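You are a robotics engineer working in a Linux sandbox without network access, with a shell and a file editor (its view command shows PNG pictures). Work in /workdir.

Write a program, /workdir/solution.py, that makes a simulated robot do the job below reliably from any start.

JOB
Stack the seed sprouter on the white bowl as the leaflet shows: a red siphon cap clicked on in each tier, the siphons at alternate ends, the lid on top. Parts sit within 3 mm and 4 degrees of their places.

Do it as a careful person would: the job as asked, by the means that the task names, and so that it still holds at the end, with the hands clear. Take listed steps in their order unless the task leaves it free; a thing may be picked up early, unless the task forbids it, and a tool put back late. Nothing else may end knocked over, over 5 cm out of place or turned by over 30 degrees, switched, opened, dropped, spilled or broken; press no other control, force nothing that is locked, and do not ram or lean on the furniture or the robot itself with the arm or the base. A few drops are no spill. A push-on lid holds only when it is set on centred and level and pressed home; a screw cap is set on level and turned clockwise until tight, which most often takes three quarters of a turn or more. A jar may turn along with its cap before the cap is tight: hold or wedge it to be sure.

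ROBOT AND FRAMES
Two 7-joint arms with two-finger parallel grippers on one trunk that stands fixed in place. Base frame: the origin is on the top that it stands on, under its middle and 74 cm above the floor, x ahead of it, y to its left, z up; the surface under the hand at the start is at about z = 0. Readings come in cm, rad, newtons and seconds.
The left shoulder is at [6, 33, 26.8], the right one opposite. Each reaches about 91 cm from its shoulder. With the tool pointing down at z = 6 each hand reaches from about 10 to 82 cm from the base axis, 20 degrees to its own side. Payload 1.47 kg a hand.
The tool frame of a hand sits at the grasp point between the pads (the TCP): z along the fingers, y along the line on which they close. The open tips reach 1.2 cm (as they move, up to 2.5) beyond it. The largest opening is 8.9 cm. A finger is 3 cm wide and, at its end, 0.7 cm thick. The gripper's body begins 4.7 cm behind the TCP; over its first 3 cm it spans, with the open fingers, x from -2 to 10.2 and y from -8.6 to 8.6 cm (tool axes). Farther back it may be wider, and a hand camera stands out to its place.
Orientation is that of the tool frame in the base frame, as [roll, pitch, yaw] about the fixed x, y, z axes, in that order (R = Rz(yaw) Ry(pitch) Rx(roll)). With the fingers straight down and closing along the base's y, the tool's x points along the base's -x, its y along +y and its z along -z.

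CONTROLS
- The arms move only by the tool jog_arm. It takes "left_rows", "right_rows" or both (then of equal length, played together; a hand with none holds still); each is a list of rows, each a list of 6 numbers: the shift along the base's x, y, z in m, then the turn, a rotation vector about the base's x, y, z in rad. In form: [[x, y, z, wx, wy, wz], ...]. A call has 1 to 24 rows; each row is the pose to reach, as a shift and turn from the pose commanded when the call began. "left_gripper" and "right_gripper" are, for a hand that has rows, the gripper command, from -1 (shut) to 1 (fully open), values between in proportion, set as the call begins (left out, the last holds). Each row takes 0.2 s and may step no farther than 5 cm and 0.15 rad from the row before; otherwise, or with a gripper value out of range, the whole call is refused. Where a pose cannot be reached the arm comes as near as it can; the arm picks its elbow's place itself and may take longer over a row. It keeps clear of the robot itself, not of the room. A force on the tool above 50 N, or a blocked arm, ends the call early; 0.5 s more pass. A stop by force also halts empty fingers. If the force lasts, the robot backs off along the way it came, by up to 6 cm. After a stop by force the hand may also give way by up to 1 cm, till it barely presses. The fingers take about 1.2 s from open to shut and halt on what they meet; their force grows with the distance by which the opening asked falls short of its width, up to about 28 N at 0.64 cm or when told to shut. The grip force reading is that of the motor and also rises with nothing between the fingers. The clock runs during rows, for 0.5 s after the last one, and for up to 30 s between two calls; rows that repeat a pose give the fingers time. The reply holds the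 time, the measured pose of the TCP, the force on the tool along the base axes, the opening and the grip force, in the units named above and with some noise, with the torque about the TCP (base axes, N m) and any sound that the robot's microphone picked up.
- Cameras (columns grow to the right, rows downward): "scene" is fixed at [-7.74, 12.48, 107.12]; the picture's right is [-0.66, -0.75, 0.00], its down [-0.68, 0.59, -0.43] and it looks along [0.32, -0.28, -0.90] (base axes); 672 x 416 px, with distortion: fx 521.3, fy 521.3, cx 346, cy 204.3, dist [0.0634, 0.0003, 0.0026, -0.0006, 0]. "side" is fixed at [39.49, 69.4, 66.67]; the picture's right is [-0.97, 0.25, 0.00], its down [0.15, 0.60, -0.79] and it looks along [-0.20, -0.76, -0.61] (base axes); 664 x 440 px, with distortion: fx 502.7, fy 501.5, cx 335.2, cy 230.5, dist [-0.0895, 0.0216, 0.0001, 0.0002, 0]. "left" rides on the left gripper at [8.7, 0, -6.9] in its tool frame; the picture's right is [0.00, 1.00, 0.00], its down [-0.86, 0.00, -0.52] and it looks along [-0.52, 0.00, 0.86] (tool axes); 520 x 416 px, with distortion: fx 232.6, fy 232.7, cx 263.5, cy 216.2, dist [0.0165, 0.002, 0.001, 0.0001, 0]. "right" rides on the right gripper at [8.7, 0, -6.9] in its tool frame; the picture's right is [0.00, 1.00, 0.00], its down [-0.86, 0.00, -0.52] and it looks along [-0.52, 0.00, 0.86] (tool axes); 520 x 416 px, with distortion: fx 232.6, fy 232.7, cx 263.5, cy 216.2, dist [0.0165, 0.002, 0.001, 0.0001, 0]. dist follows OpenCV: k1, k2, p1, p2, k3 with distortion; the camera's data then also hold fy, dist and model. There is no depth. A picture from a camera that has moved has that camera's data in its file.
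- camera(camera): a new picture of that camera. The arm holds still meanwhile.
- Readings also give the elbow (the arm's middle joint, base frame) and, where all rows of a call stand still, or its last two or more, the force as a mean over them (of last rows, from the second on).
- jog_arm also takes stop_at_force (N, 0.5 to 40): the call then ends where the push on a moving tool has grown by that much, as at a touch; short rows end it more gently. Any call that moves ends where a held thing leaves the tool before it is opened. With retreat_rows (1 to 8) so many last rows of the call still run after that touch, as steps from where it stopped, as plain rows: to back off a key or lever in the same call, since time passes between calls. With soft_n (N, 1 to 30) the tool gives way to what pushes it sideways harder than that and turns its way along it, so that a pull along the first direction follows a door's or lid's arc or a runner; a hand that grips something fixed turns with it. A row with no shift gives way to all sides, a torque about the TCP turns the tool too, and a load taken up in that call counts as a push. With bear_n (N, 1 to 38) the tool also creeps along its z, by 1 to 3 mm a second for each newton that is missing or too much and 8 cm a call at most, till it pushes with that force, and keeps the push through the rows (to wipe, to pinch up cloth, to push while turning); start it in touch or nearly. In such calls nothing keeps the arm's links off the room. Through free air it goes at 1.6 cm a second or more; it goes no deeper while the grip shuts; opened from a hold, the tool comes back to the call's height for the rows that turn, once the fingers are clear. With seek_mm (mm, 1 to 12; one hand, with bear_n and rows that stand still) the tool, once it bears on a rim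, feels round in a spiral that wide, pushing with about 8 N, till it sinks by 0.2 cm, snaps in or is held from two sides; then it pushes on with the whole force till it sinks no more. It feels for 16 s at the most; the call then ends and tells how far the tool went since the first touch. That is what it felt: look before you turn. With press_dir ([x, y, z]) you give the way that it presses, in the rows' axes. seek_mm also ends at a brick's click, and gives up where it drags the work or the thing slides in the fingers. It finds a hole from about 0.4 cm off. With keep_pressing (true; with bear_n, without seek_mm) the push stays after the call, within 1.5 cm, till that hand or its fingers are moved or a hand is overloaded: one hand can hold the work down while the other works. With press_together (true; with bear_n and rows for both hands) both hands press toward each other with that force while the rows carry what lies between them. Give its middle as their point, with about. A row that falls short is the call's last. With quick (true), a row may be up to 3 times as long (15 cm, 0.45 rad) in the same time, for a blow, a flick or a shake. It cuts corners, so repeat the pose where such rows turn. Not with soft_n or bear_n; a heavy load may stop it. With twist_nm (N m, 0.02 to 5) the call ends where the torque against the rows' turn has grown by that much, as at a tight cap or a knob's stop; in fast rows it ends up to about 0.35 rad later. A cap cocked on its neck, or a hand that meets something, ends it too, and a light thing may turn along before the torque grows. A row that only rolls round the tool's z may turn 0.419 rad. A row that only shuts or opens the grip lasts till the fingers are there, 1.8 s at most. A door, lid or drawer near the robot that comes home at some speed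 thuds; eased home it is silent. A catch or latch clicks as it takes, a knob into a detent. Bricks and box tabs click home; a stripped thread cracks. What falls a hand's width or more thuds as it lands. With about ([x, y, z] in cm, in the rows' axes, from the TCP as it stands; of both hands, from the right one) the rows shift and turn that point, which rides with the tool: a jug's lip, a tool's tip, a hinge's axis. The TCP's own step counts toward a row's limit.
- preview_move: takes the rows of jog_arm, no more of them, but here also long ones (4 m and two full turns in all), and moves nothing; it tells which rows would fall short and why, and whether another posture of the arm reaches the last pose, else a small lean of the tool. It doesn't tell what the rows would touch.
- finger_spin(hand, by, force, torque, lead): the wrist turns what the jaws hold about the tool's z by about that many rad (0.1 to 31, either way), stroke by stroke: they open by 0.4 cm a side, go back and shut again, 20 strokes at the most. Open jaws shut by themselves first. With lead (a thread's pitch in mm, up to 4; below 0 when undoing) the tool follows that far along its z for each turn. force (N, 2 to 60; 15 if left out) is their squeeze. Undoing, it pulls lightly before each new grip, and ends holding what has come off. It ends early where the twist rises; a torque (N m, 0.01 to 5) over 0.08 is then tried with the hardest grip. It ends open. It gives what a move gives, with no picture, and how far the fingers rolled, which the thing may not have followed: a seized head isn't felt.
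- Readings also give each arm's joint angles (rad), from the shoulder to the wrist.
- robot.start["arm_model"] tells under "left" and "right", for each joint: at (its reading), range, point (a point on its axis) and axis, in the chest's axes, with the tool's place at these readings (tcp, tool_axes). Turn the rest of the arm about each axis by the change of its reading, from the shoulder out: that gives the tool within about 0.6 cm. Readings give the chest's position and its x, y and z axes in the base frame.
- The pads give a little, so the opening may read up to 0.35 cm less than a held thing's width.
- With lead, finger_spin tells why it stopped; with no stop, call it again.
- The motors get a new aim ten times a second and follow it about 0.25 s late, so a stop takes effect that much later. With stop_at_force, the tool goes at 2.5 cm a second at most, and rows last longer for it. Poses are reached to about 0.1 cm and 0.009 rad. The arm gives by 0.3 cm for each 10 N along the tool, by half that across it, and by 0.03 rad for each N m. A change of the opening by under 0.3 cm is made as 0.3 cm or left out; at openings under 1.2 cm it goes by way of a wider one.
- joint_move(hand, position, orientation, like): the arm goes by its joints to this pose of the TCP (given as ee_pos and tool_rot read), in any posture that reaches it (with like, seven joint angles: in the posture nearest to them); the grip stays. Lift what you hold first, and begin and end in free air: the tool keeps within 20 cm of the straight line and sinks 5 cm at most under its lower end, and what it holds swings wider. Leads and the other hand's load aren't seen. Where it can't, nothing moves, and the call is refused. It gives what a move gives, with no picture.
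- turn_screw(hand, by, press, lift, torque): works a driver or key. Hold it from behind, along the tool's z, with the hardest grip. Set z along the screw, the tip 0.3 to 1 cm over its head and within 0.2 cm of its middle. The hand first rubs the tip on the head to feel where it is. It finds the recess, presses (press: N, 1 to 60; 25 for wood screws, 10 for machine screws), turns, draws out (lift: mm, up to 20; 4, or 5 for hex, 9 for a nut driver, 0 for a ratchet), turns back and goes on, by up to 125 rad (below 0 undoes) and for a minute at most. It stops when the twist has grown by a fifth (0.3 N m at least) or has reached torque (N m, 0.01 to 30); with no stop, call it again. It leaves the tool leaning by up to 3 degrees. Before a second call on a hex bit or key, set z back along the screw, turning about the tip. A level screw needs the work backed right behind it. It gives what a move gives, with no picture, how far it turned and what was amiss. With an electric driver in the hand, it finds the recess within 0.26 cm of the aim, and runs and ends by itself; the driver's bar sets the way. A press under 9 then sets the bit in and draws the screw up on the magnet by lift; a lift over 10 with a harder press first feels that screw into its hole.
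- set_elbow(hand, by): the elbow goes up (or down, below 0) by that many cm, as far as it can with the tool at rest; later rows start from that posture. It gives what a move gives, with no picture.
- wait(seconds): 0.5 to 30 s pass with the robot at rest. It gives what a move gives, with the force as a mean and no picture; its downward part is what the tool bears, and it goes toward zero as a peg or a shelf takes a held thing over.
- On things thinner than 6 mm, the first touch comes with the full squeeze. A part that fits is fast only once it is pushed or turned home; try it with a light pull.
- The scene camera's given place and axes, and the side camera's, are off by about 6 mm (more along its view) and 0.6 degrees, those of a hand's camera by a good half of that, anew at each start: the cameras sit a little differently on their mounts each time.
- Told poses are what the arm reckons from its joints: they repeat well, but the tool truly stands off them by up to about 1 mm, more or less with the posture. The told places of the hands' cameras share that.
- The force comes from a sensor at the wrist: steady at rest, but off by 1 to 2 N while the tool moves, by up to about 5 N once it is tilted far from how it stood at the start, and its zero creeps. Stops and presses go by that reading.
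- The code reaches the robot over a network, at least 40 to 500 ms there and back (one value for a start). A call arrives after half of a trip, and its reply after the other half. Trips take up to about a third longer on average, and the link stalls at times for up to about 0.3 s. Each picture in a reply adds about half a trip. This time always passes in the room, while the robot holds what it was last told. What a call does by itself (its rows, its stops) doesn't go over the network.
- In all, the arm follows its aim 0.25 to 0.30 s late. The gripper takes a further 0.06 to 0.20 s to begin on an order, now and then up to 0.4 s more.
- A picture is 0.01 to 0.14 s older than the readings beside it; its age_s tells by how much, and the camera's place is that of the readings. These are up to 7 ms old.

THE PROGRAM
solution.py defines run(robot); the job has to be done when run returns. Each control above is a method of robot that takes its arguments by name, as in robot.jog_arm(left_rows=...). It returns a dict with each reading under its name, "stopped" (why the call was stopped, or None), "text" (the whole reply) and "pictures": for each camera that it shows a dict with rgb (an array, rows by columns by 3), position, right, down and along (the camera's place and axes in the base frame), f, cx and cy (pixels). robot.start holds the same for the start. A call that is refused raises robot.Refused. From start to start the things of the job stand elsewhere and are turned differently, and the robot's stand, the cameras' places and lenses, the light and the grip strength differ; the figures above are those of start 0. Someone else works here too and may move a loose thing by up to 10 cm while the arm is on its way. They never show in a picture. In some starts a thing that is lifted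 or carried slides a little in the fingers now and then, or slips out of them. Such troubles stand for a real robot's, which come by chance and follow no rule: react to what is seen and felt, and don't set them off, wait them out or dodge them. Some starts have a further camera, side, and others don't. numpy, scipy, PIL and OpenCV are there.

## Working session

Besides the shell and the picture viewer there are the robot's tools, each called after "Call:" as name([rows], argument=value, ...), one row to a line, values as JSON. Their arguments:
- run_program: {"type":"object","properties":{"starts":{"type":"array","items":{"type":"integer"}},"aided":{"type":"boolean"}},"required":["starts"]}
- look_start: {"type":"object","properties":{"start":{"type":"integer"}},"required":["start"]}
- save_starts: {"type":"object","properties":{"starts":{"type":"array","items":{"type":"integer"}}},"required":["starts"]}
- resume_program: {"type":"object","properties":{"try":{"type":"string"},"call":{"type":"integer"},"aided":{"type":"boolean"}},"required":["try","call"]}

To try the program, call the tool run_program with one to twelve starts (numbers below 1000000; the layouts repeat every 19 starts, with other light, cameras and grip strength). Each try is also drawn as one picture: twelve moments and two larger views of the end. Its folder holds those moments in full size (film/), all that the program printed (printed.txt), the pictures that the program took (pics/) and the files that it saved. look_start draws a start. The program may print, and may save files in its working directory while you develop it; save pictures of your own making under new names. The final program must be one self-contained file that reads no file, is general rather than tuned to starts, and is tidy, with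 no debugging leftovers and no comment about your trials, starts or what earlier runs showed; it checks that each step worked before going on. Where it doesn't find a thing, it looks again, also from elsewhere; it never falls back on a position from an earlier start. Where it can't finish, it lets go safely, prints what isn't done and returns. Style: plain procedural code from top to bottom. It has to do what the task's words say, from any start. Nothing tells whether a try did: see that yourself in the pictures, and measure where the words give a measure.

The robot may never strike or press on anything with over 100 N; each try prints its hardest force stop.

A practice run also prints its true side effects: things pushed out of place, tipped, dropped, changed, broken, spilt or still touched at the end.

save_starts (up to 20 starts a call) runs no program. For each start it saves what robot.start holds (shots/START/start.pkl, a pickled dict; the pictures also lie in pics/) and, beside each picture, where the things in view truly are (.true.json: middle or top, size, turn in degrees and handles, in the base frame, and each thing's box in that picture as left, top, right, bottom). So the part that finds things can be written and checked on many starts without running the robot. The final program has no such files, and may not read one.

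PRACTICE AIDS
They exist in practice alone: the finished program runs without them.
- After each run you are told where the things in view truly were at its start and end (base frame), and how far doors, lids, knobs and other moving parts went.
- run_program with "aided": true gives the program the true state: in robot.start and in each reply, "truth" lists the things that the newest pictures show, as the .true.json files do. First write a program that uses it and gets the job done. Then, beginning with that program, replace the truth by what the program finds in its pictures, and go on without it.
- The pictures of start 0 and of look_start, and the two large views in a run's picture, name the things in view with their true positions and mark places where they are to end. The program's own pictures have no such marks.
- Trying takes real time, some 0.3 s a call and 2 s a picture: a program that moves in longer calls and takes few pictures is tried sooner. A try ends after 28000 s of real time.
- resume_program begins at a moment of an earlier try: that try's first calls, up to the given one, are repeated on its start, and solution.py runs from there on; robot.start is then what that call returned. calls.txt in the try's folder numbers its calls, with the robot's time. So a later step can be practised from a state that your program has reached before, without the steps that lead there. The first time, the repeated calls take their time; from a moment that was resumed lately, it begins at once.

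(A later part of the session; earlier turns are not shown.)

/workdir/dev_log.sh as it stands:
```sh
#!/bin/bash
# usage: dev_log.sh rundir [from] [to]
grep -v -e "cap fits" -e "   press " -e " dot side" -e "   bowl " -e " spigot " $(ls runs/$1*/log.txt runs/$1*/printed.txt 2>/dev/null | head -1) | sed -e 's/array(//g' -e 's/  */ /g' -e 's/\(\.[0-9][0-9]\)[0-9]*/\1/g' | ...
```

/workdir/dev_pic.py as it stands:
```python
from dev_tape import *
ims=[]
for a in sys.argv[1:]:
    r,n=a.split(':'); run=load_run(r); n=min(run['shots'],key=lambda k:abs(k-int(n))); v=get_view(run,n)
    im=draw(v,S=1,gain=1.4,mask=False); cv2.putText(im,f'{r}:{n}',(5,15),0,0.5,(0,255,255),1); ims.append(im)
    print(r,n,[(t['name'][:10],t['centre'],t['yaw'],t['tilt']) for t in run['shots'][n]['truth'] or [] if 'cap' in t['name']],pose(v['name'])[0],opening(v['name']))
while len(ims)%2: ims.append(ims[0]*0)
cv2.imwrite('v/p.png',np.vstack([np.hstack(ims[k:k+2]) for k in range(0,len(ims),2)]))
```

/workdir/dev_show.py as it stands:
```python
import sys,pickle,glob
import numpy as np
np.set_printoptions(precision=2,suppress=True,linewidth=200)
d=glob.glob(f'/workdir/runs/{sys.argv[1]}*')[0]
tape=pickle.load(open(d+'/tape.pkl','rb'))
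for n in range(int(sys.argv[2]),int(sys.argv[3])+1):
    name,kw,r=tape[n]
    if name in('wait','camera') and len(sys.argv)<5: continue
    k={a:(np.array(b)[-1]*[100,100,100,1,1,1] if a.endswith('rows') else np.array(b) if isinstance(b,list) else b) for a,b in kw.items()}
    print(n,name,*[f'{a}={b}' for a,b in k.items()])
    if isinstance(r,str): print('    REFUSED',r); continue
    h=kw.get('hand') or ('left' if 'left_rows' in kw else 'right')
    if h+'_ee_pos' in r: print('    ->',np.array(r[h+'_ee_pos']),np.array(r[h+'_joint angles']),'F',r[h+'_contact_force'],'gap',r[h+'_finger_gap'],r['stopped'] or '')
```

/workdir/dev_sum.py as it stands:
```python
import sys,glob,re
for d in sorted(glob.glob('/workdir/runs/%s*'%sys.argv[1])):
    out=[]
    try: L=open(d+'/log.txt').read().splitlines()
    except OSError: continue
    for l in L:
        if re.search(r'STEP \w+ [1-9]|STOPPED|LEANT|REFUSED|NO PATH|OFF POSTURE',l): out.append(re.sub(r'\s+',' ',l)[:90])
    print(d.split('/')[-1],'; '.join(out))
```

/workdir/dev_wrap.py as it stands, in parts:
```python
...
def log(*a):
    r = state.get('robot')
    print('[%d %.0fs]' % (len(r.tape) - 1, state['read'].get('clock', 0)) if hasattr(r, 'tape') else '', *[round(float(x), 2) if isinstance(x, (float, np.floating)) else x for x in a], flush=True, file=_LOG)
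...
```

```bash
cd /workdir && cat > dev_retry.py <<'E'
import sys,glob,re
n=int(sys.argv[2]) if len(sys.argv)>2 else 9
for f in sorted(glob.glob(f'runs/{sys.argv[1]}*/log.txt')):
    L=[l.rstrip() for l in open(f) if not any(s in l for s in ('cap fits','   press ',' dot side','   bowl ',' spigot ','survey','OFF POSTURE',' end '))]
    for i,l in enumerate(L):
        m=re.search(r'STEP (\w+) (\d+)',l)
        if m and int(m.group(2))>0:
            j=i-1
            while 'STEP' not in L[j]: j-=1
            seg=L[j+1:i]
            if any('left the tool' in s for s in seg): continue
            print('==',f.split('/')[1],l)
            for s in seg[-n:]:
                s=re.sub(r'(\.\d\d)\d*',r'\1',re.sub(' +',' ',s.replace('array(','')))
                print('   ',s[:135])
E
python dev_retry.py 038 8; python dev_retry.py 037_start217 8; python dev_retry.py 037_start226 8
```

```text
== 038_start218 [361 502s] STEP fit_siphon 1 level 3
    [338 475s] cap [ 19.09 -36.19 0.9 ] [-0.97 -0.25 0. ] found 0.93 0.07
    [338 475s] cap plan ('left', 9.77, -15, [0.2, 0. , 2.1]), [-0.97, 0. , 0.26]), [1.27, 1.03, 0.07, 0.87, 0.21, 1.25, 1.48]))
    [342 482s] cap from hover [0. 0. 0.] found 0.0
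    [346 488s] stack [32.93 -4.76 14.98] -53.11 shift [ 0. -0.01 0.01] found 1.0 0.02 tilt 0.02
    [349 490s] stack [32.92 -4.75 14.99] -53.06 shift [-0.01 0.01 0. ] found 0.99 0.03 tilt 0.05
    [352 493s] stack [32.92 -4.75 14.98] -52.96 shift [-0. -0. -0.01] found 1.0 0.03 tilt 0.1
    [355 496s] stack [32.97 -4.74 14.99] -52.92 shift [0.05 0.02 0.01] found 1.0 0.04 tilt 0.0
== 038_start222 [136 177s] STEP fit_siphon 1 level 1
    [107 141s] cap plan ('right', 0.84, None, [0. , 0. , 2.3]), [ 0., 0., -1.]), [ 0.73, -0.38, 0. , 2.84, -0. , 0.69, -1.1 ]))
    [111 146s] cap from hover [-0.01 -0.03 -0.01] found 1.0
    [113 152s] lowered [ 0.05 0.01 -0.02] [-0.1 0. 0.3] False
    [114 153s] shut 0.0 [ 0. -0.3 0.4] [ 0. -0. 2.28]
    [121 163s] stack [35.57 3.74 8.18] 23.14 shift [0.02 0.02 0.01] found 1.0 0.02 tilt 0.03
    [124 165s] stack [35.56 3.77 8.16] 23.2 shift [-0.02 0.03 -0.02] found 1.0 0.03 tilt 0.06
    [127 168s] stack [35.54 3.73 8.18] 23.25 shift [-0.01 -0.04 0.02] found 1.0 0.02 tilt 0.09
    [130 170s] stack [35.55 3.73 8.21] 23.15 shift [0. 0. 0.03] found 1.0 0.04 tilt 0.02
== 038_start224 [516 923s] STEP fit_siphon 1 level 3
    [488 873s] cap [ 17.12 -21.18 0.93] [ 0.15 -0.99 0. ] found 0.89 0.03
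    [488 873s] cap plan ('left', 9.59, 15, [-0.2, 0. , 2.1]), [0.97, 0. , 0.26]), [ 1.34, 0.3 , 0.02, 2.16, 0.02, 0.42, -0.08]))
    [492 884s] cap from hover [-0.01 -0.03 -0.01] found 0.92
    [494 891s] lowered [ 0. -0.01 0.68] [ 0. -0.7 0.4] True
    [501 902s] stack [29.38 4.64 14.98] -93.8 shift [-0.04 -0.02 -0.01] found 1.0 0.02 tilt 0.02
    [504 906s] stack [29.41 4.67 15. ] -93.83 shift [0.03 0.03 0.03] found 1.0 0.03 tilt 0.1
    [507 910s] stack [29.38 4.64 14.99] -93.89 shift [-0.03 -0.03 -0.02] found 0.97 0.03 tilt 0.05
    [510 914s] stack [29.44 4.62 15. ] -93.8 shift [ 0.06 -0.03 0.02] found 1.0 0.04 tilt 0.01
== 038_start230 [21 30s] STEP get_ready 1 level 0
    [11 15s] leaflet 0.94 [52. -8.5 0. ] 3.0
== 038_start230 [407 593s] STEP fit_siphon 1 level 3
    [374 546s] cap [ 22.79 -35.86 1.34] [0. 0. 1.] found 1.0 0.05
    [374 546s] cap plan ('right', 13.12, 50, [-0.2 , -0. , 2.65]), [0.64, 0. , 0.77]), [-0.38, -0.1 , 0.03, 2.63, 0.12, 1.31, 0.11]))
    [381 561s] cap from hover [ 0.18 -0.09 -0.11] found 1.0
    [385 568s] lowered [-0. -0.03 0.63] [ 0.4 -1.5 3.5] True
    [392 578s] stack [35.33 -2.78 15.03] 72.83 shift [0.04 0.1 0.04] found 1.0 0.02 tilt 0.02
    [395 581s] stack [35.33 -2.81 15.06] 72.71 shift [ 0. -0.03 0.03] found 0.97 0.03 tilt 0.01
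    [398 584s] stack [35.33 -2.82 15.05] 72.82 shift [-0. -0.01 -0.01] found 0.99 0.03 tilt 0.04
    [401 586s] stack [35.36 -2.78 15.05] 72.87 shift [0.03 0.04 0. ] found 1.0 0.04 tilt 0.0
== 038_start230 [451 654s] STEP fit_siphon 2 level 3
    [416 606s] cap [ 22.82 -35.88 1.24] [0. 0. 1.] found 1.0 0.05
    [416 606s] cap plan ('right', 16.28, 50, [-0.2 , 0. , 2.65]), [0.64, 0. , 0.77]), [ 0.24, -0.15, -0.07, 2.68, -0.24, 1.29, -0.2 ]))
    [423 620s] cap from hover [ 0.11 0.12 -0.08] found 1.0
    [428 629s] lowered [-0.03 0.01 0.66] [ 0.4 -0.1 4.6] True
    [436 639s] stack [35.39 -2.83 15.04] 72.79 shift [ 0.03 -0.05 -0.01] found 1.0 0.02 tilt 0.03
    [439 642s] stack [35.35 -2.82 15.06] 72.75 shift [-0.03 0.01 0.02] found 0.98 0.03 tilt 0.0
    [442 645s] stack [35.33 -2.8 15.05] 72.83 shift [-0.02 0.02 -0.01] found 1.0 0.03 tilt 0.04
    [445 647s] stack [35.35 -2.75 15.05] 72.9 shift [ 0.02 0.05 -0. ] found 1.0 0.04 tilt 0.01
== 037_start217 [308 457s] STEP stack_tier 1 level 1
    [266 391s] tier [26.86 28.02 4.86] 0.07 tilt 0.16 shift [ 0.46 -0.68 -0.04] found 0.99 0.03
    [266 391s] grip ('right', 1.06, [2. , 4.86, 0.45]), [ 1.29, 0.9 , -0. , 1.03, -0. , 1.21, 1.29]))
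    [277 410s] tier [26.87 27.96 4.91] -0.01 tilt 0.1 shift [ 0.01 -0.06 0.04] found 1.0 0.03
    [282 420s] lowered [ 0.01 -0.03 0.03] [-0.5 -0.1 0.7] False
    [283 422s] shut 0.0 [-0.3 -0.2 0.8] [2. 4.86 0.45]
    [300 446s] on stack tier [-0. -0.01 -3.36] yaw 0.16 tilt 0.23 found 0.99 0.04
    [300 446s] stack [26.49 11.17 8.19] -36.1 shift [ 0.02 0.01 -0.02] found 0.99 0.03 tilt 0.01
== 037_start217 [422 624s] STEP fit_siphon 1 level 2
    [384 572s] lowered [0.01 0.01 0.01] [ 0.2 -0.2 0.4] False
    [385 573s] shut 1.68 [ 0.2 -0.3 0.6] [-0.01 -0. 2.33]
    [390 579s] stack [26.34 11.16 11.58] 143.67 shift [ 0.01 0.02 -0.01] found 1.0 0.02 tilt 0.03
    [396 585s] cap in hand [-0. 0. -0.] found 0.0
    [406 606s] stack [26.34 11.15 11.58] 143.65 shift [ 0. -0.01 -0. ] found 1.0 0.02 tilt 0.02
    [409 608s] stack [26.3 11.17 11.6 ] 143.76 shift [-0.04 0.02 0.02] found 0.98 0.02 tilt 0.04
    [412 612s] stack [26.34 11.15 11.6 ] 143.65 shift [ 0.04 -0.02 -0. ] found 1.0 0.03 tilt 0.08
    [415 615s] stack [26.31 11.2 11.63] 143.6 shift [-0.03 0.05 0.03] found 1.0 0.04 tilt 0.01
== 037_start226 [498 785s] STEP fit_siphon 1 level 3
    [455 725s] lowered [0.01 0.01 0. ] [ 0.2 -0.3 0.1] False
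    [456 726s] shut 1.68 [ 0.4 -0.1 0. ] [-0.01 -0. 2.31]
    [462 735s] stack [34.05 2.05 14.95] -145.12 shift [-0.06 -0.01 0.02] found 1.0 0.02 tilt 0.03
    [468 742s] cap in hand [ 0. 0. -0.] found 0.0
    [480 764s] stack [34.06 2.01 14.92] -145.04 shift [ 0.01 -0.04 -0.03] found 1.0 0.02 tilt 0.02
    [483 767s] stack [34.02 2.04 14.93] -144.9 shift [-0.04 0.04 0. ] found 1.0 0.03 tilt 0.02
    [486 771s] stack [34.05 2.01 14.93] -145.06 shift [ 0.03 -0.04 0. ] found 1.0 0.03 tilt 0.02
    [490 775s] stack [34.09 2.06 14.93] -145.07 shift [0.03 0.06 0. ] found 1.0 0.04 tilt 0.01
```

```bash
cd /workdir && python dev_pic.py 037_start217:396 037_start226:468 038_start224:492 038_start230:381; python dev_show.py 038_start224 492 497 | cut -c1-250; W=170 ./dev_log.sh 038_start230 451 520 | grep -v -e "stack \[" -e survey
```

```text
037_start217 396 [] [22.43 14.02 16.  ] 1.32
037_start226 468 [] [30.07 -0.76 19.41] 1.65
038_start224 492 [] [ 17.08 -20.83   9.48] 3.19
038_start230 381 [] [ 24.39 -36.72   9.28] 3.16
493 jog_arm left_rows=[-0.02 -0.03 -5.27 -0.   -0.   -0.  ] stop_at_force=4.5
    -> [ 17.04 -20.84   4.24] [ 1.31  0.42  0.05  2.17 -0.01  0.28 -0.06] F [0.4, -0.5, 0.5] gap 3.19 
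494 jog_arm left_rows=[ 0.02 -0.02 -1.23  0.01 -0.    0.  ] stop_at_force=3.5
    -> [ 17.06 -20.87   3.69] [ 1.32  0.44  0.04  2.17 -0.01  0.27 -0.05] F [0.0, -0.7, 0.4] gap 3.19 stopped in row 6 (left hand): the force on the tool changed by as much as was asked; the commanded pose now lies on the row's line, as far along as 
495 jog_arm left_rows=[0.  0.  0.1 0.  0.  0. ]
    -> [ 17.07 -20.87   3.78] [ 1.32  0.43  0.04  2.17 -0.01  0.27 -0.05] F [0.3, -0.4, 0.4] gap 3.19 
496 jog_arm left_rows=[0. 0. 1. 0. 0. 0.]
    -> [ 17.09 -20.86   4.75] [ 1.32  0.41  0.04  2.17 -0.01  0.29 -0.06] F [0.4, -0.4, 0.4] gap 3.19 
497 jog_arm left_rows=[0.   0.   4.45 0.   0.   0.  ]
    -> [ 17.08 -20.83   9.27] [ 1.31  0.31  0.06  2.17 -0.01  0.41 -0.06] F [0.0, -0.2, 0.8] gap 3.19 
[451 654s] STEP fit_siphon 2 level 3
[460 666s] cap [ 22.82 -35.85 1.29] [0. 0. 1.] found 1.0 0.05 
[460 666s] end 1.0 facing 1.0 ratio 0.09
[460 666s] end 1.0 facing 0.82 ratio 0.47
[460 666s] cap plan ('left', 18.73, 0, [0. , 0. , 2.45]), [-0., -0., 1.]), [ 1.21, 1.09, 0.3 , 0.77, -0.28, 1.31, -1.19]))
[465 674s] cap from hover [-0.12 0.04 -0.01] found 1.0 
[470 684s] lowered [ 0.01 -0.05 -0.01] [-0.1 0.2 -0.1] False
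[471 685s] shut 1.68 [-0.1 0.3 0. ] [-0.01 0. 2.43]
[476 694s] lowered [-0. -0.06 0.76] [-0.1 0.1 0.2] True
[476 694s] set down 0.16 1.68
[487 707s] cap [ 39.97 -22.75 2.23] [0. 0. 1.] found 0.9 0.05 
[487 707s] end 1.0 facing 1.0 ratio 0.12
[487 707s] end 1.0 facing 0.81 ratio 0.13
[487 707s] cap plan ('right', 9.86, -30, [-0.35, 0. , 2.55]), [-0.87, -0. , 0.5 ]), [-0.98, 0.58, 0.82, 2.17, 0.39, 1.28, -2.45]))
[497 726s] cap from hover [ 0.01 -0.02 -0.01] found 0.85 
[501 735s] lowered [ 0.01 0.01 -0.07] [-0.2 -1.1 0.7] False
[502 736s] shut 1.57 [ 0.1 -1. 0.6] [-0.3 -0. 2.52]
[510 749s] lowered [0.07 0.01 0.64] [-0.1 -1. 0.9] True
[510 749s] set down 0.04 1.57
```

View /workdir/v/p.png

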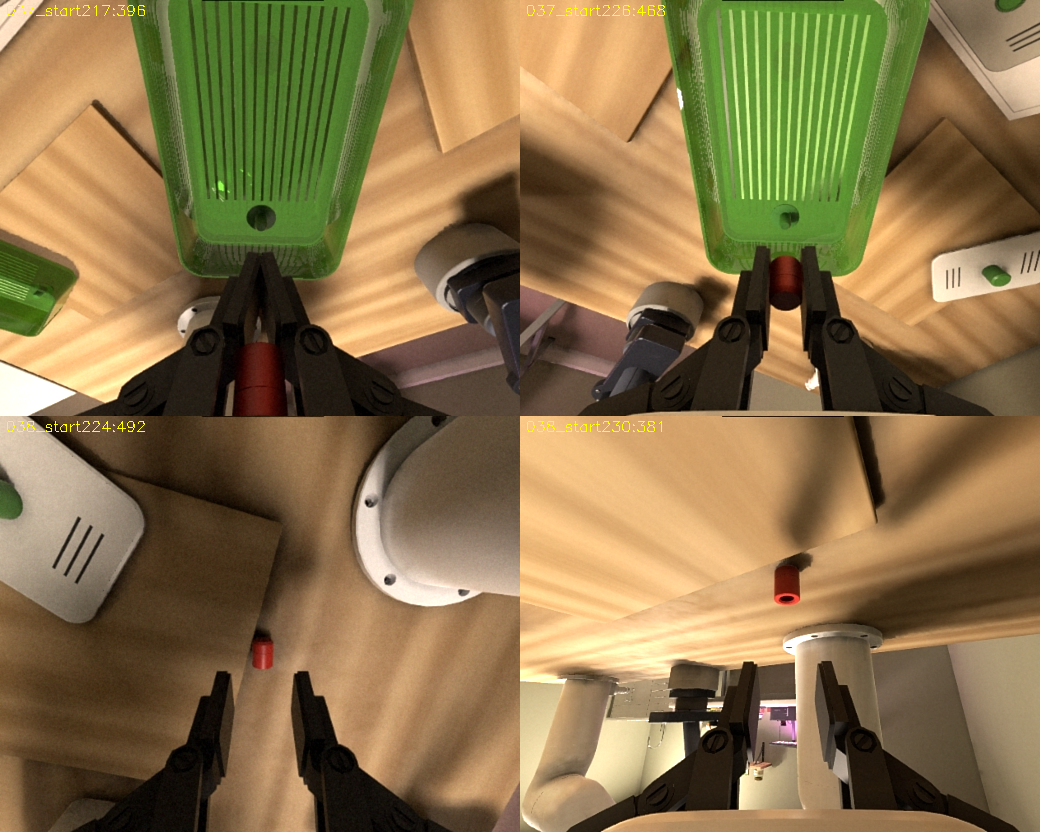

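Call:
run_program(starts=[235,236,237,238,239,240,241,242,243,244,245,246])

```text
start 235: the program ran to its end; ended at 601 s after 434 calls; force stops 0; side effects: none; picture: runs/039_start235/film.png
truly, at the start (base frame, cm): drip bowl middle [34.5, -4.8, 2.4], turned -89.0 degrees; sprouting tier middle [38.2, 12.5, 2.9], turned 25.0 degrees; sprouting tier middle [32.4, 31.3, 2.9], turned 33.0 degrees; sprouting tier middle [39.9, -22.3, 2.9], turned 2.0 degrees; sprouter lid middle [40.7, -44.1, 2.1], turned -36.0 degrees; siphon cap middle [29.0, -17.4, 1.7], turned 67.0 degrees; siphon cap middle [27.9, -29.3, 2.0], turned -88.0 degrees; siphon cap middle [21.7, -36.1, 0.9], turned 56.0 degrees; sprouter leaflet middle [62.7, 0.7, 13.3], turned -90.0 degrees; tray board middle [34.9, 20.0, 0.5], turned -86.0 degrees; siphon board middle [37.1, -29.0, 0.5], turned -88.0 degrees
truly, at the end (base frame, cm): drip bowl middle [34.5, -4.8, 2.4], turned -89.0 degrees; sprouting tier middle [34.6, -4.7, 9.6], turned 91.0 degrees; sprouting tier middle [34.5, -4.8, 13.0], turned -89.0 degrees; sprouting tier middle [34.6, -4.7, 6.2], turned -89.0 degrees; sprouter lid middle [34.4, -4.8, 15.9], turned 91.0 degrees; siphon cap middle [34.7, -9.5, 6.1], turned 2.0 degrees; siphon cap middle [34.5, 0.1, 9.5], turned 14.0 degrees; siphon cap middle [34.7, -9.6, 12.9], turned -85.0 degrees; siphon board middle [37.1, -29.0, 0.5], turned -88.0 degrees; tray board middle [34.9, 20.0, 0.5], turned -86.0 degrees
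The sprouter is stacked.
cpu 14.9

start 236: the program ran to its end; ended at 987 s after 676 calls; force stops 0; side effects: none; picture: runs/039_start236/film.png
truly, at the start (base frame, cm): drip bowl middle [26.4, 11.2, 2.4], turned -37.0 degrees; sprouting tier middle [26.9, 28.0, 2.9], turned 0.0 degrees; sprouting tier middle [30.4, 46.3, 2.9], turned -162.0 degrees; sprouting tier middle [30.0, -7.1, 2.9], turned 0.0 degrees; sprouter lid middle [29.6, -23.4, 2.4], turned -55.0 degrees; siphon cap middle [19.3, -1.8, 1.8], turned 57.0 degrees; siphon cap middle [17.8, -13.7, 2.0], turned -90.0 degrees; siphon cap middle [10.7, -23.7, 0.9], turned 44.0 degrees; sprouter leaflet middle [51.0, 11.7, 13.3], turned -92.0 degrees; tray board middle [26.9, 34.6, 0.5], turned -90.0 degrees; siphon board middle [27.0, -13.7, 0.5], turned -90.0 degrees
truly, at the end (base frame, cm): drip bowl middle [20.5, 11.0, 2.4], turned -37.0 degrees; sprouting tier middle [20.5, 10.9, 9.6], turned 143.0 degrees; sprouting tier middle [20.5, 10.8, 13.0], turned -37.0 degrees; sprouting tier middle [20.5, 11.0, 6.2], turned -37.0 degrees; sprouter lid middle [20.5, 10.8, 15.9], turned -37.0 degrees; siphon cap middle [24.3, 8.1, 6.1], turned 84.0 degrees; siphon cap middle [16.7, 13.8, 9.5], turned -128.0 degrees; siphon cap middle [24.4, 8.0, 12.9], turned 163.0 degrees; tray board middle [26.9, 34.6, 0.5], turned -90.0 degrees; sprouter leaflet middle [51.0, 11.7, 13.3], turned -92.0 degrees; siphon board middle [27.0, -13.7, 0.5], turned -90.0 degrees
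The sprouter is stacked.
cpu 25.1

start 237: the program ran to its end; ended at 750 s after 518 calls; force stops 0; side effects: none; picture: runs/039_start237/film.png
truly, at the start (base frame, cm): drip bowl middle [33.0, -4.8, 2.4], turned -54.0 degrees; sprouting tier middle [36.6, 12.5, 2.9], turned -2.0 degrees; sprouting tier middle [45.4, 27.3, 2.9], turned 72.0 degrees; sprouting tier middle [39.9, -22.8, 2.9], turned 0.0 degrees; sprouter lid middle [37.8, -40.4, 2.4], turned -156.0 degrees; siphon cap middle [29.7, -20.1, 1.8], turned -38.0 degrees; siphon cap middle [30.0, -28.5, 1.8], turned 63.0 degrees; siphon cap middle [19.0, -36.2, 0.9], turned -165.0 degrees; sprouter leaflet middle [61.3, -8.2, 13.3], turned -88.0 degrees; siphon board middle [36.9, -29.4, 0.5], turned -90.0 degrees; tray board middle [36.8, 19.1, 0.5], turned -92.0 degrees
truly, at the end (base frame, cm): drip bowl middle [33.0, -4.8, 2.4], turned -54.0 degrees; sprouting tier middle [33.0, -4.9, 9.6], turned 125.0 degrees; sprouting tier middle [33.1, -4.8, 13.0], turned -55.0 degrees; sprouting tier middle [33.0, -4.8, 6.2], turned -55.0 degrees; sprouter lid middle [33.1, -4.7, 15.9], turned -55.0 degrees; siphon cap middle [35.8, -8.7, 6.1], turned -79.0 degrees; siphon cap middle [30.3, -0.9, 9.5], turned -63.0 degrees; siphon cap middle [35.8, -8.8, 12.9], turned -159.0 degrees; siphon board middle [36.9, -29.4, 0.5], turned -90.0 degrees; tray board middle [36.8, 19.1, 0.5], turned -92.0 degrees
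The sprouter is stacked.
cpu 21.1

start 238: the program ran to its end; ended at 939 s after 684 calls; force stops 0; side effects: none; picture: runs/039_start238/film.png
truly, at the start (base frame, cm): drip bowl middle [23.8, 5.0, 2.4], turned 103.0 degrees; sprouting tier middle [28.6, 21.7, 2.9], turned 4.0 degrees; sprouting tier middle [27.6, 34.8, 2.9], turned 4.0 degrees; sprouting tier middle [30.0, -12.6, 2.9], turned -2.0 degrees; sprouter lid middle [32.1, -32.4, 2.3], turned 163.0 degrees; siphon cap middle [17.7, -12.8, 2.0], turned -92.0 degrees; siphon cap middle [18.1, -20.7, 1.8], turned -111.0 degrees; siphon cap middle [10.4, -23.3, 0.9], turned -70.0 degrees; sprouter leaflet middle [51.4, 7.0, 13.3], turned -87.0 degrees; siphon board middle [26.7, -19.1, 0.5], turned -92.0 degrees; tray board middle [28.1, 28.3, 0.5], turned -86.0 degrees
truly, at the end (base frame, cm): drip bowl middle [23.8, 5.0, 2.4], turned 103.0 degrees; sprouting tier middle [23.7, 5.1, 9.6], turned -77.0 degrees; sprouting tier middle [23.6, 5.1, 13.0], turned 103.0 degrees; sprouting tier middle [23.8, 5.1, 6.2], turned 103.0 degrees; sprouter lid middle [23.6, 5.0, 15.9], turned -77.0 degrees; siphon cap middle [22.7, 9.8, 6.1], turned -168.0 degrees; siphon cap middle [24.8, 0.5, 9.5], turned -9.0 degrees; siphon cap middle [22.5, 9.7, 12.9], turned 0.0 degrees; tray board middle [28.1, 28.3, 0.5], turned -86.0 degrees; siphon board middle [26.7, -19.1, 0.5], turned -92.0 degrees; sprouter leaflet middle [51.4, 7.0, 13.3], turned -87.0 degrees
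The sprouter is stacked.
cpu 24.0

start 239: the program ran to its end; ended at 1147 s after 690 calls; force stops 0; side effects: none; picture: runs/039_start239/film.png
truly, at the start (base frame, cm): drip bowl middle [25.6, 9.7, 2.4], turned -99.0 degrees; sprouting tier middle [27.2, 27.0, 2.9], turned -5.0 degrees; sprouting tier middle [27.7, 44.7, 2.9], turned -77.0 degrees; sprouting tier middle [31.1, -7.7, 2.9], turned -1.0 degrees; sprouter lid middle [32.0, -24.8, 2.4], turned 12.0 degrees; siphon cap middle [21.0, -6.4, 1.8], turned 60.0 degrees; siphon cap middle [18.8, -14.1, 2.0], turned -91.0 degrees; siphon cap middle [10.9, -21.4, 0.9], turned -134.0 degrees; sprouter leaflet middle [49.7, 21.4, 13.3], turned -90.0 degrees; siphon board middle [28.0, -14.3, 0.5], turned -91.0 degrees; tray board middle [27.8, 33.5, 0.5], turned -95.0 degrees
truly, at the end (base frame, cm): drip bowl middle [25.6, 9.7, 2.4], turned -99.0 degrees; sprouting tier middle [25.7, 9.7, 9.6], turned 81.0 degrees; sprouting tier middle [25.6, 9.7, 13.0], turned -99.0 degrees; sprouting tier middle [25.7, 9.7, 6.2], turned -99.0 degrees; sprouter lid middle [25.6, 9.7, 15.9], turned 81.0 degrees; siphon cap middle [25.0, 5.0, 6.1], turned -74.0 degrees; siphon cap middle [26.4, 14.5, 9.5], turned -11.0 degrees; siphon cap middle [24.8, 4.9, 12.9], turned 157.0 degrees; sprouter leaflet middle [49.7, 21.4, 13.3], turned -90.0 degrees; tray board middle [27.8, 33.5, 0.5], turned -95.0 degrees; siphon board middle [28.0, -14.3, 0.5], turned -91.0 degrees
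The sprouter is stacked.
cpu 26.0

start 240: the program ran to its end; ended at 645 s after 441 calls; force stops 0; side effects: none; picture: runs/039_start240/film.png
truly, at the start (base frame, cm): drip bowl middle [32.6, 0.1, 2.4], turned 150.0 degrees; sprouting tier middle [35.0, 16.1, 2.9], turned -4.0 degrees; sprouting tier middle [39.1, 31.6, 2.9], turned -92.0 degrees; sprouting tier middle [35.2, -16.0, 2.9], turned 172.0 degrees; sprouter lid middle [34.9, -31.0, 2.4], turned 0.0 degrees; siphon cap middle [22.7, -18.4, 2.0], turned -90.0 degrees; siphon cap middle [22.7, -24.4, 2.0], turned -90.0 degrees; siphon cap middle [18.9, -27.5, 1.2], turned -170.0 degrees; sprouter leaflet middle [56.4, 0.1, 13.3], turned -90.0 degrees; siphon board middle [31.9, -24.4, 0.5], turned -90.0 degrees; tray board middle [35.4, 22.7, 0.5], turned -94.0 degrees
truly, at the end (base frame, cm): drip bowl middle [32.6, 0.1, 2.4], turned 150.0 degrees; sprouting tier middle [32.6, 0.0, 9.6], turned -30.0 degrees; sprouting tier middle [32.7, 0.0, 13.0], turned 150.0 degrees; sprouting tier middle [32.6, 0.0, 6.2], turned 150.0 degrees; sprouter lid middle [32.7, 0.0, 15.9], turned -30.0 degrees; siphon cap middle [28.5, 2.4, 6.1], turned -119.0 degrees; siphon cap middle [36.8, -2.4, 9.5], turned -17.0 degrees; siphon cap middle [28.5, 2.4, 12.9], turned -151.0 degrees; siphon board middle [31.9, -24.4, 0.5], turned -90.0 degrees; tray board middle [35.4, 22.7, 0.5], turned -94.0 degrees
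The sprouter is stacked.
cpu 15.4

start 241: the program ran to its end; ended at 755 s after 468 calls; force stops 0; side effects: none; picture: runs/039_start241/film.png
truly, at the start (base frame, cm): drip bowl middle [35.5, 3.7, 2.4], turned 23.0 degrees; sprouting tier middle [39.7, 21.6, 2.9], turned 11.0 degrees; sprouting tier middle [36.2, 37.7, 2.9], turned 126.0 degrees; sprouting tier middle [41.8, -13.5, 2.9], turned -170.0 degrees; sprouter lid middle [42.1, -28.8, 2.4], turned -86.0 degrees; siphon cap middle [27.7, -13.4, 2.0], turned -90.0 degrees; siphon cap middle [30.7, -21.8, 1.8], turned -136.0 degrees; siphon cap middle [20.9, -25.8, 0.9], turned 70.0 degrees; sprouter leaflet middle [62.4, 0.6, 13.3], turned -87.0 degrees; tray board middle [38.5, 28.1, 0.5], turned -79.0 degrees; siphon board middle [36.9, -19.4, 0.5], turned -90.0 degrees
truly, at the end (base frame, cm): drip bowl middle [35.6, 3.7, 2.4], turned 23.0 degrees; sprouting tier middle [35.5, 3.7, 9.6], turned -157.0 degrees; sprouting tier middle [35.5, 3.8, 13.0], turned 23.0 degrees; sprouting tier middle [35.6, 3.7, 6.2], turned 23.0 degrees; sprouter lid middle [35.6, 3.8, 15.9], turned 23.0 degrees; siphon cap middle [40.0, 5.6, 6.1], turned -22.0 degrees; siphon cap middle [31.1, 1.8, 9.5], turned 180.0 degrees; siphon cap middle [40.0, 5.6, 12.9], turned -177.0 degrees; tray board middle [38.5, 28.1, 0.5], turned -79.0 degrees; siphon board middle [36.9, -19.4, 0.5], turned -90.0 degrees
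The sprouter is stacked.
cpu 19.1

start 242: the program ran to its end; ended at 602 s after 439 calls; force stops 0; side effects: none; picture: runs/039_start242/film.png
truly, at the start (base frame, cm): drip bowl middle [27.2, -4.8, 2.4], turned 41.0 degrees; sprouting tier middle [33.1, 12.8, 2.9], turned -3.0 degrees; sprouting tier middle [31.9, 30.9, 2.9], turned 8.0 degrees; sprouting tier middle [36.6, -23.0, 2.9], turned 94.0 degrees; sprouter lid middle [39.6, -42.8, 2.3], turned 134.0 degrees; siphon cap middle [25.2, -24.3, 1.8], turned -7.0 degrees; siphon cap middle [22.7, -29.4, 2.0], turned -90.0 degrees; siphon cap middle [24.2, -37.5, 1.8], turned 52.0 degrees; sprouter leaflet middle [56.0, -4.6, 13.3], turned -90.0 degrees; siphon board middle [31.9, -29.4, 0.5], turned -90.0 degrees; tray board middle [33.5, 19.3, 0.5], turned -93.0 degrees
truly, at the end (base frame, cm): drip bowl middle [27.2, -4.8, 2.4], turned 41.0 degrees; sprouting tier middle [27.2, -4.8, 9.6], turned -140.0 degrees; sprouting tier middle [27.3, -4.8, 13.0], turned 40.0 degrees; sprouting tier middle [27.2, -4.8, 6.2], turned 40.0 degrees; sprouter lid middle [27.2, -4.8, 15.9], turned -140.0 degrees; siphon cap middle [30.8, -1.7, 6.1], turned 48.0 degrees; siphon cap middle [23.5, -7.9, 9.5], turned -118.0 degrees; siphon cap middle [31.0, -1.7, 12.9], turned 61.0 degrees; siphon board middle [31.9, -29.4, 0.5], turned -90.0 degrees; tray board middle [33.5, 19.3, 0.5], turned -93.0 degrees; sprouter leaflet middle [56.0, -4.6, 13.3], turned -90.0 degrees
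The sprouter is stacked.
cpu 15.6

start 243: the program ran to its end; ended at 991 s after 661 calls; force stops 0; side effects: none; picture: runs/039_start243/film.png
truly, at the start (base frame, cm): drip bowl middle [29.4, 4.6, 2.4], turned -94.0 degrees; sprouting tier middle [27.5, 20.8, 2.9], turned -177.0 degrees; sprouting tier middle [27.9, 41.4, 2.9], turned 46.0 degrees; sprouting tier middle [34.1, -13.6, 2.9], turned -7.0 degrees; sprouter lid middle [34.5, -29.4, 2.4], turned -30.0 degrees; siphon cap middle [23.0, -7.8, 1.8], turned -33.0 degrees; siphon cap middle [22.9, -15.8, 1.8], turned -128.0 degrees; siphon cap middle [17.1, -21.2, 0.9], turned -83.0 degrees; sprouter leaflet middle [57.8, 3.6, 13.3], turned -89.0 degrees; siphon board middle [30.4, -19.8, 0.5], turned -97.0 degrees; tray board middle [29.9, 31.1, 0.5], turned -88.0 degrees
truly, at the end (base frame, cm): drip bowl middle [29.4, 4.6, 2.4], turned -94.0 degrees; sprouting tier middle [29.5, 4.6, 9.6], turned 86.0 degrees; sprouting tier middle [29.4, 4.5, 13.0], turned -94.0 degrees; sprouting tier middle [29.4, 4.5, 6.2], turned -94.0 degrees; sprouter lid middle [29.4, 4.5, 15.9], turned 86.0 degrees; siphon cap middle [29.1, -0.3, 6.1], turned 6.0 degrees; siphon cap middle [29.8, 9.3, 9.5], turned 59.0 degrees; siphon cap middle [29.0, -0.3, 12.9], turned 124.0 degrees; tray board middle [29.9, 31.1, 0.5], turned -88.0 degrees; siphon board middle [30.4, -19.8, 0.5], turned -97.0 degrees
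The sprouter is stacked.
cpu 34.6

start 244: the program ran to its end; ended at 874 s after 566 calls; force stops 0; side effects: none; picture: runs/039_start244/film.png
truly, at the start (base frame, cm): drip bowl middle [35.8, -2.3, 2.4], turned -109.0 degrees; sprouting tier middle [39.3, 16.0, 2.9], turned -1.0 degrees; sprouting tier middle [41.8, 34.0, 2.9], turned 63.0 degrees; sprouting tier middle [41.0, -20.0, 2.9], turned -2.0 degrees; sprouter lid middle [42.7, -37.4, 2.4], turned -151.0 degrees; siphon cap middle [29.0, -14.1, 1.8], turned -174.0 degrees; siphon cap middle [28.6, -26.2, 2.0], turned -92.0 degrees; siphon cap middle [28.5, -30.3, 1.8], turned -5.0 degrees; tray board middle [39.4, 22.6, 0.5], turned -91.0 degrees; sprouter leaflet middle [61.9, -0.8, 13.3], turned -90.0 degrees; siphon board middle [37.8, -26.5, 0.5], turned -92.0 degrees
truly, at the end (base frame, cm): drip bowl middle [35.8, -2.3, 2.4], turned -109.0 degrees; sprouting tier middle [35.7, -2.1, 9.6], turned 71.0 degrees; sprouting tier middle [35.7, -2.2, 13.0], turned -110.0 degrees; sprouting tier middle [35.7, -2.2, 6.2], turned -109.0 degrees; sprouter lid middle [35.7, -2.3, 15.9], turned -110.0 degrees; siphon cap middle [34.2, -6.7, 6.1], turned -103.0 degrees; siphon cap middle [37.3, 2.4, 9.5], turned -124.0 degrees; siphon cap middle [34.1, -6.7, 12.9], turned -133.0 degrees; siphon board middle [37.8, -26.5, 0.5], turned -92.0 degrees; tray board middle [39.4, 22.6, 0.5], turned -91.0 degrees
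The sprouter is stacked.
cpu 25.5

start 245: the program ran to its end; ended at 764 s after 551 calls; force stops 0; side effects: none; picture: runs/039_start245/film.png
truly, at the start (base frame, cm): drip bowl middle [34.1, 2.1, 2.4], turned -145.0 degrees; sprouting tier middle [32.4, 21.4, 2.9], turned 160.0 degrees; sprouting tier middle [38.2, 36.2, 2.9], turned -11.0 degrees; sprouting tier middle [35.2, -16.6, 2.9], turned 0.0 degrees; sprouter lid middle [35.7, -32.5, 2.4], turned 146.0 degrees; siphon cap middle [23.2, -11.9, 1.8], turned 41.0 degrees; siphon cap middle [23.0, -23.3, 2.0], turned -90.0 degrees; siphon cap middle [15.0, -27.2, 0.9], turned -174.0 degrees; sprouter leaflet middle [57.5, 4.8, 13.3], turned -90.0 degrees; siphon board middle [32.2, -23.3, 0.5], turned -90.0 degrees; tray board middle [32.5, 25.8, 0.5], turned -97.0 degrees
truly, at the end (base frame, cm): drip bowl middle [29.3, 0.1, 2.4], turned -145.0 degrees; sprouting tier middle [29.3, 0.1, 9.6], turned 36.0 degrees; sprouting tier middle [29.2, 0.1, 13.0], turned -144.0 degrees; sprouting tier middle [29.3, 0.1, 6.2], turned -144.0 degrees; sprouter lid middle [29.2, 0.1, 15.9], turned -144.0 degrees; siphon cap middle [33.2, 2.9, 9.5], turned -128.0 degrees; siphon cap middle [25.3, -2.7, 12.9], turned -97.0 degrees; tray board middle [32.5, 25.8, 0.5], turned -97.0 degrees; siphon board middle [32.2, -23.3, 0.5], turned -90.0 degrees
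The sprouter is stacked.
cpu 24.1

start 246: the program ran to its end; ended at 810 s after 608 calls; force stops 0; side effects: none; picture: runs/039_start246/film.png
truly, at the start (base frame, cm): drip bowl middle [24.8, 7.6, 2.4], turned 94.0 degrees; sprouting tier middle [27.0, 24.6, 2.9], turned -11.0 degrees; sprouting tier middle [29.5, 37.5, 2.9], turned -11.0 degrees; sprouting tier middle [29.9, -12.8, 2.9], turned 0.0 degrees; sprouter lid middle [29.9, -26.0, 2.4], turned 0.0 degrees; siphon cap middle [17.9, -10.3, 1.8], turned -173.0 degrees; siphon cap middle [17.7, -19.4, 2.0], turned -90.0 degrees; siphon cap middle [11.4, -21.1, 0.9], turned -89.0 degrees; sprouter leaflet middle [52.6, 9.9, 13.3], turned -90.0 degrees; tray board middle [28.3, 31.0, 0.5], turned -101.0 degrees; siphon board middle [26.9, -19.4, 0.5], turned -90.0 degrees
truly, at the end (base frame, cm): drip bowl middle [24.8, 7.6, 2.4], turned 94.0 degrees; sprouting tier middle [24.8, 7.6, 9.6], turned -87.0 degrees; sprouting tier middle [24.9, 7.6, 13.0], turned 93.0 degrees; sprouting tier middle [24.8, 7.6, 6.2], turned 93.0 degrees; sprouter lid middle [24.9, 7.6, 15.9], turned 93.0 degrees; siphon cap middle [24.6, 12.3, 6.1], turned 154.0 degrees; siphon cap middle [25.1, 2.9, 9.5], turned -96.0 degrees; siphon cap middle [24.6, 12.4, 12.9], turned 99.0 degrees; tray board middle [28.3, 31.0, 0.5], turned -101.0 degrees; siphon board middle [26.9, -19.4, 0.5], turned -90.0 degrees; sprouter leaflet middle [52.6, 9.9, 13.3], turned -90.0 degrees
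The sprouter is stacked.
cpu 24.4
```

```bash
cd /workdir; python dev_sum.py 039 | sed -e 's/OFF POSTURE[^;]*/OP/g' | cut -c1-420; grep -E "UNSETTLED|LEANT" runs/039*/log.txt | cut -c1-200; python dev_retry.py 039 9 | grep -v " stack \["
```

```text
039_start235 
039_start236 [36 49s] STEP get_ready 1 level 0
039_start237 
039_start238 [124 171s] STEP stack_tier 1 level 0
039_start239 [129 212s] STEP stack_tier 1 level 0; [152 256s] OP
039_start240 
039_start241 
039_start242 
039_start243 [459 679s] STEP fit_siphon 1 level 3
039_start244 [166 263s] STEP fit_siphon 1 level 1; [439 676s] STEP fit_siphon 1 level 3
039_start245 [23 30s] STEP get_ready 1 level 0; [327 450s] STOPPED joint_move stopped (left hand): the held thing left the tool; the comma; [347 476s] STEP stack_tier 1 level 2
039_start246 
== 039_start236 [36 49s] STEP get_ready 1 level 0
    [14 20s] leaflet 0.8 [42. 13. 0.] -1.0
== 039_start238 [124 171s] STEP stack_tier 1 level 0
    [84 107s] tier [ 30. -12.6 4.8] -2.07 tilt 0.18 shift [-0.4 -0.7 -0.1] found 1.0 0.03
    [84 107s] grip ('right', 0.71, [2. , 4.86, 0.45]), [ 0.85, -0.26, 0. , 2.68, -0. , 0.72, 0.89]))
    [88 115s] tier [ 29.97 -12.48 4.91] -1.9 tilt 0.42 shift [-0.02 0.12 0.11] found 1.0 0.03
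    [93 124s] lowered [0.02 0.05 0.05] [-0.1 0.3 0. ] False
    [94 125s] shut 0.27 [-0.3 0.5 -0.1] [1.99 4.86 0.47]
    [103 136s] in hand [-0.25 4.85 0.4 ] shift [-2.24 -0.01 -0.07] turn [-0.06 0.35 0.08] found 0.59 0.1
    [117 161s] on stack tier [0. 0. 0.] yaw -0.0 tilt 0.0 found 0.0 1.5
== 039_start239 [129 212s] STEP stack_tier 1 level 0
    [97 154s] tier [31.1 -7.69 4.84] 179.28 tilt 0.08 shift [ 0.3 0.61 -0.06] found 1.0 0.03
    [97 154s] grip ('right', 0.41, [ 2. , -4.86, 0.45]), [ 0.84, -0.03, -0. , 2.44, -0. , 0.73, -2.29]))
    [102 162s] tier [31.11 -7.68 4.85] -0.72 tilt 0.26 shift [0.01 0.01 0.01] found 1.0 0.03
    [104 170s] lowered [ 0.04 -0. -0.01] [-0.2 0.2 -0.1] False
    [105 171s] shut 0.0 [-0.3 0.2 -0.1] [ 2.06 -4.86 0.47]
    [121 199s] on stack tier [0. 0. 0.] yaw -0.0 tilt 0.0 found 0.0 1.5
== 039_start243 [459 679s] STEP fit_siphon 1 level 3
    [424 627s] cap [ 17.08 -21.19 0.85] [ 0.14 -0.99 0. ] found 0.88 0.03
    [428 636s] cap [ 17.06 -21.18 0.85] [ 0.13 -0.99 0. ] found 0.9 0.03
    [428 636s] cap plan ('left', 9.53, 15, [-0.2, -0. , 2.1]), [ 0.97, -0. , 0.26]), [ 1.34, 0.3 , 0.03, 2.16, 0.03, 0.42, -0.1 ]))
    [432 645s] cap from hover [ 0.02 0.03 -0. ] found 0.88
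    [437 654s] lowered [-0.05 0. 0.71] [-0.1 -1.5 1.2] True
== 039_start244 [166 263s] STEP fit_siphon 1 level 1
    [132 212s] cap from hover [ 0.12 0.02 -0. ] found 1.0
    [137 222s] lowered [ 0.03 0. -0.07] [ 0.6 -2.3 1.6] False
    [138 224s] shut 1.67 [ 0.3 -2.4 1.6] [ 0.14 -0. 2.63]
    [143 232s] lowered [0.08 0. 1.93] [-1.8 2.8 -2.6] True
    [143 232s] set down 1.33 0.0
== 039_start244 [439 676s] STEP fit_siphon 1 level 3
    [391 605s] cap [ 28.49 -30.4 1.68] [ 1. -0.1 0. ] found 0.97 0.03
    [391 605s] cap plan ('right', 4.29, 60, [-0.1 , 0. , 2.65]), [ 0.87, 0. , -0.5 ]), [ 0.02, -0.11, 0.02, 2.57, 0.08, 1.2 , 0.09]))
    [398 618s] cap from hover [ 0. -0.01 -0.01] found 0.92
    [401 626s] lowered [ 0.01 0.03 -0.05] [ 0.6 0.1 -0.9] False
    [402 627s] shut 1.71 [ 0.2 0. -0.9] [-0.07 0. 2.59]
== 039_start245 [23 30s] STEP get_ready 1 level 0
    [10 13s] leaflet 0.94 [48.5 5.5 0. ] -1.0
```

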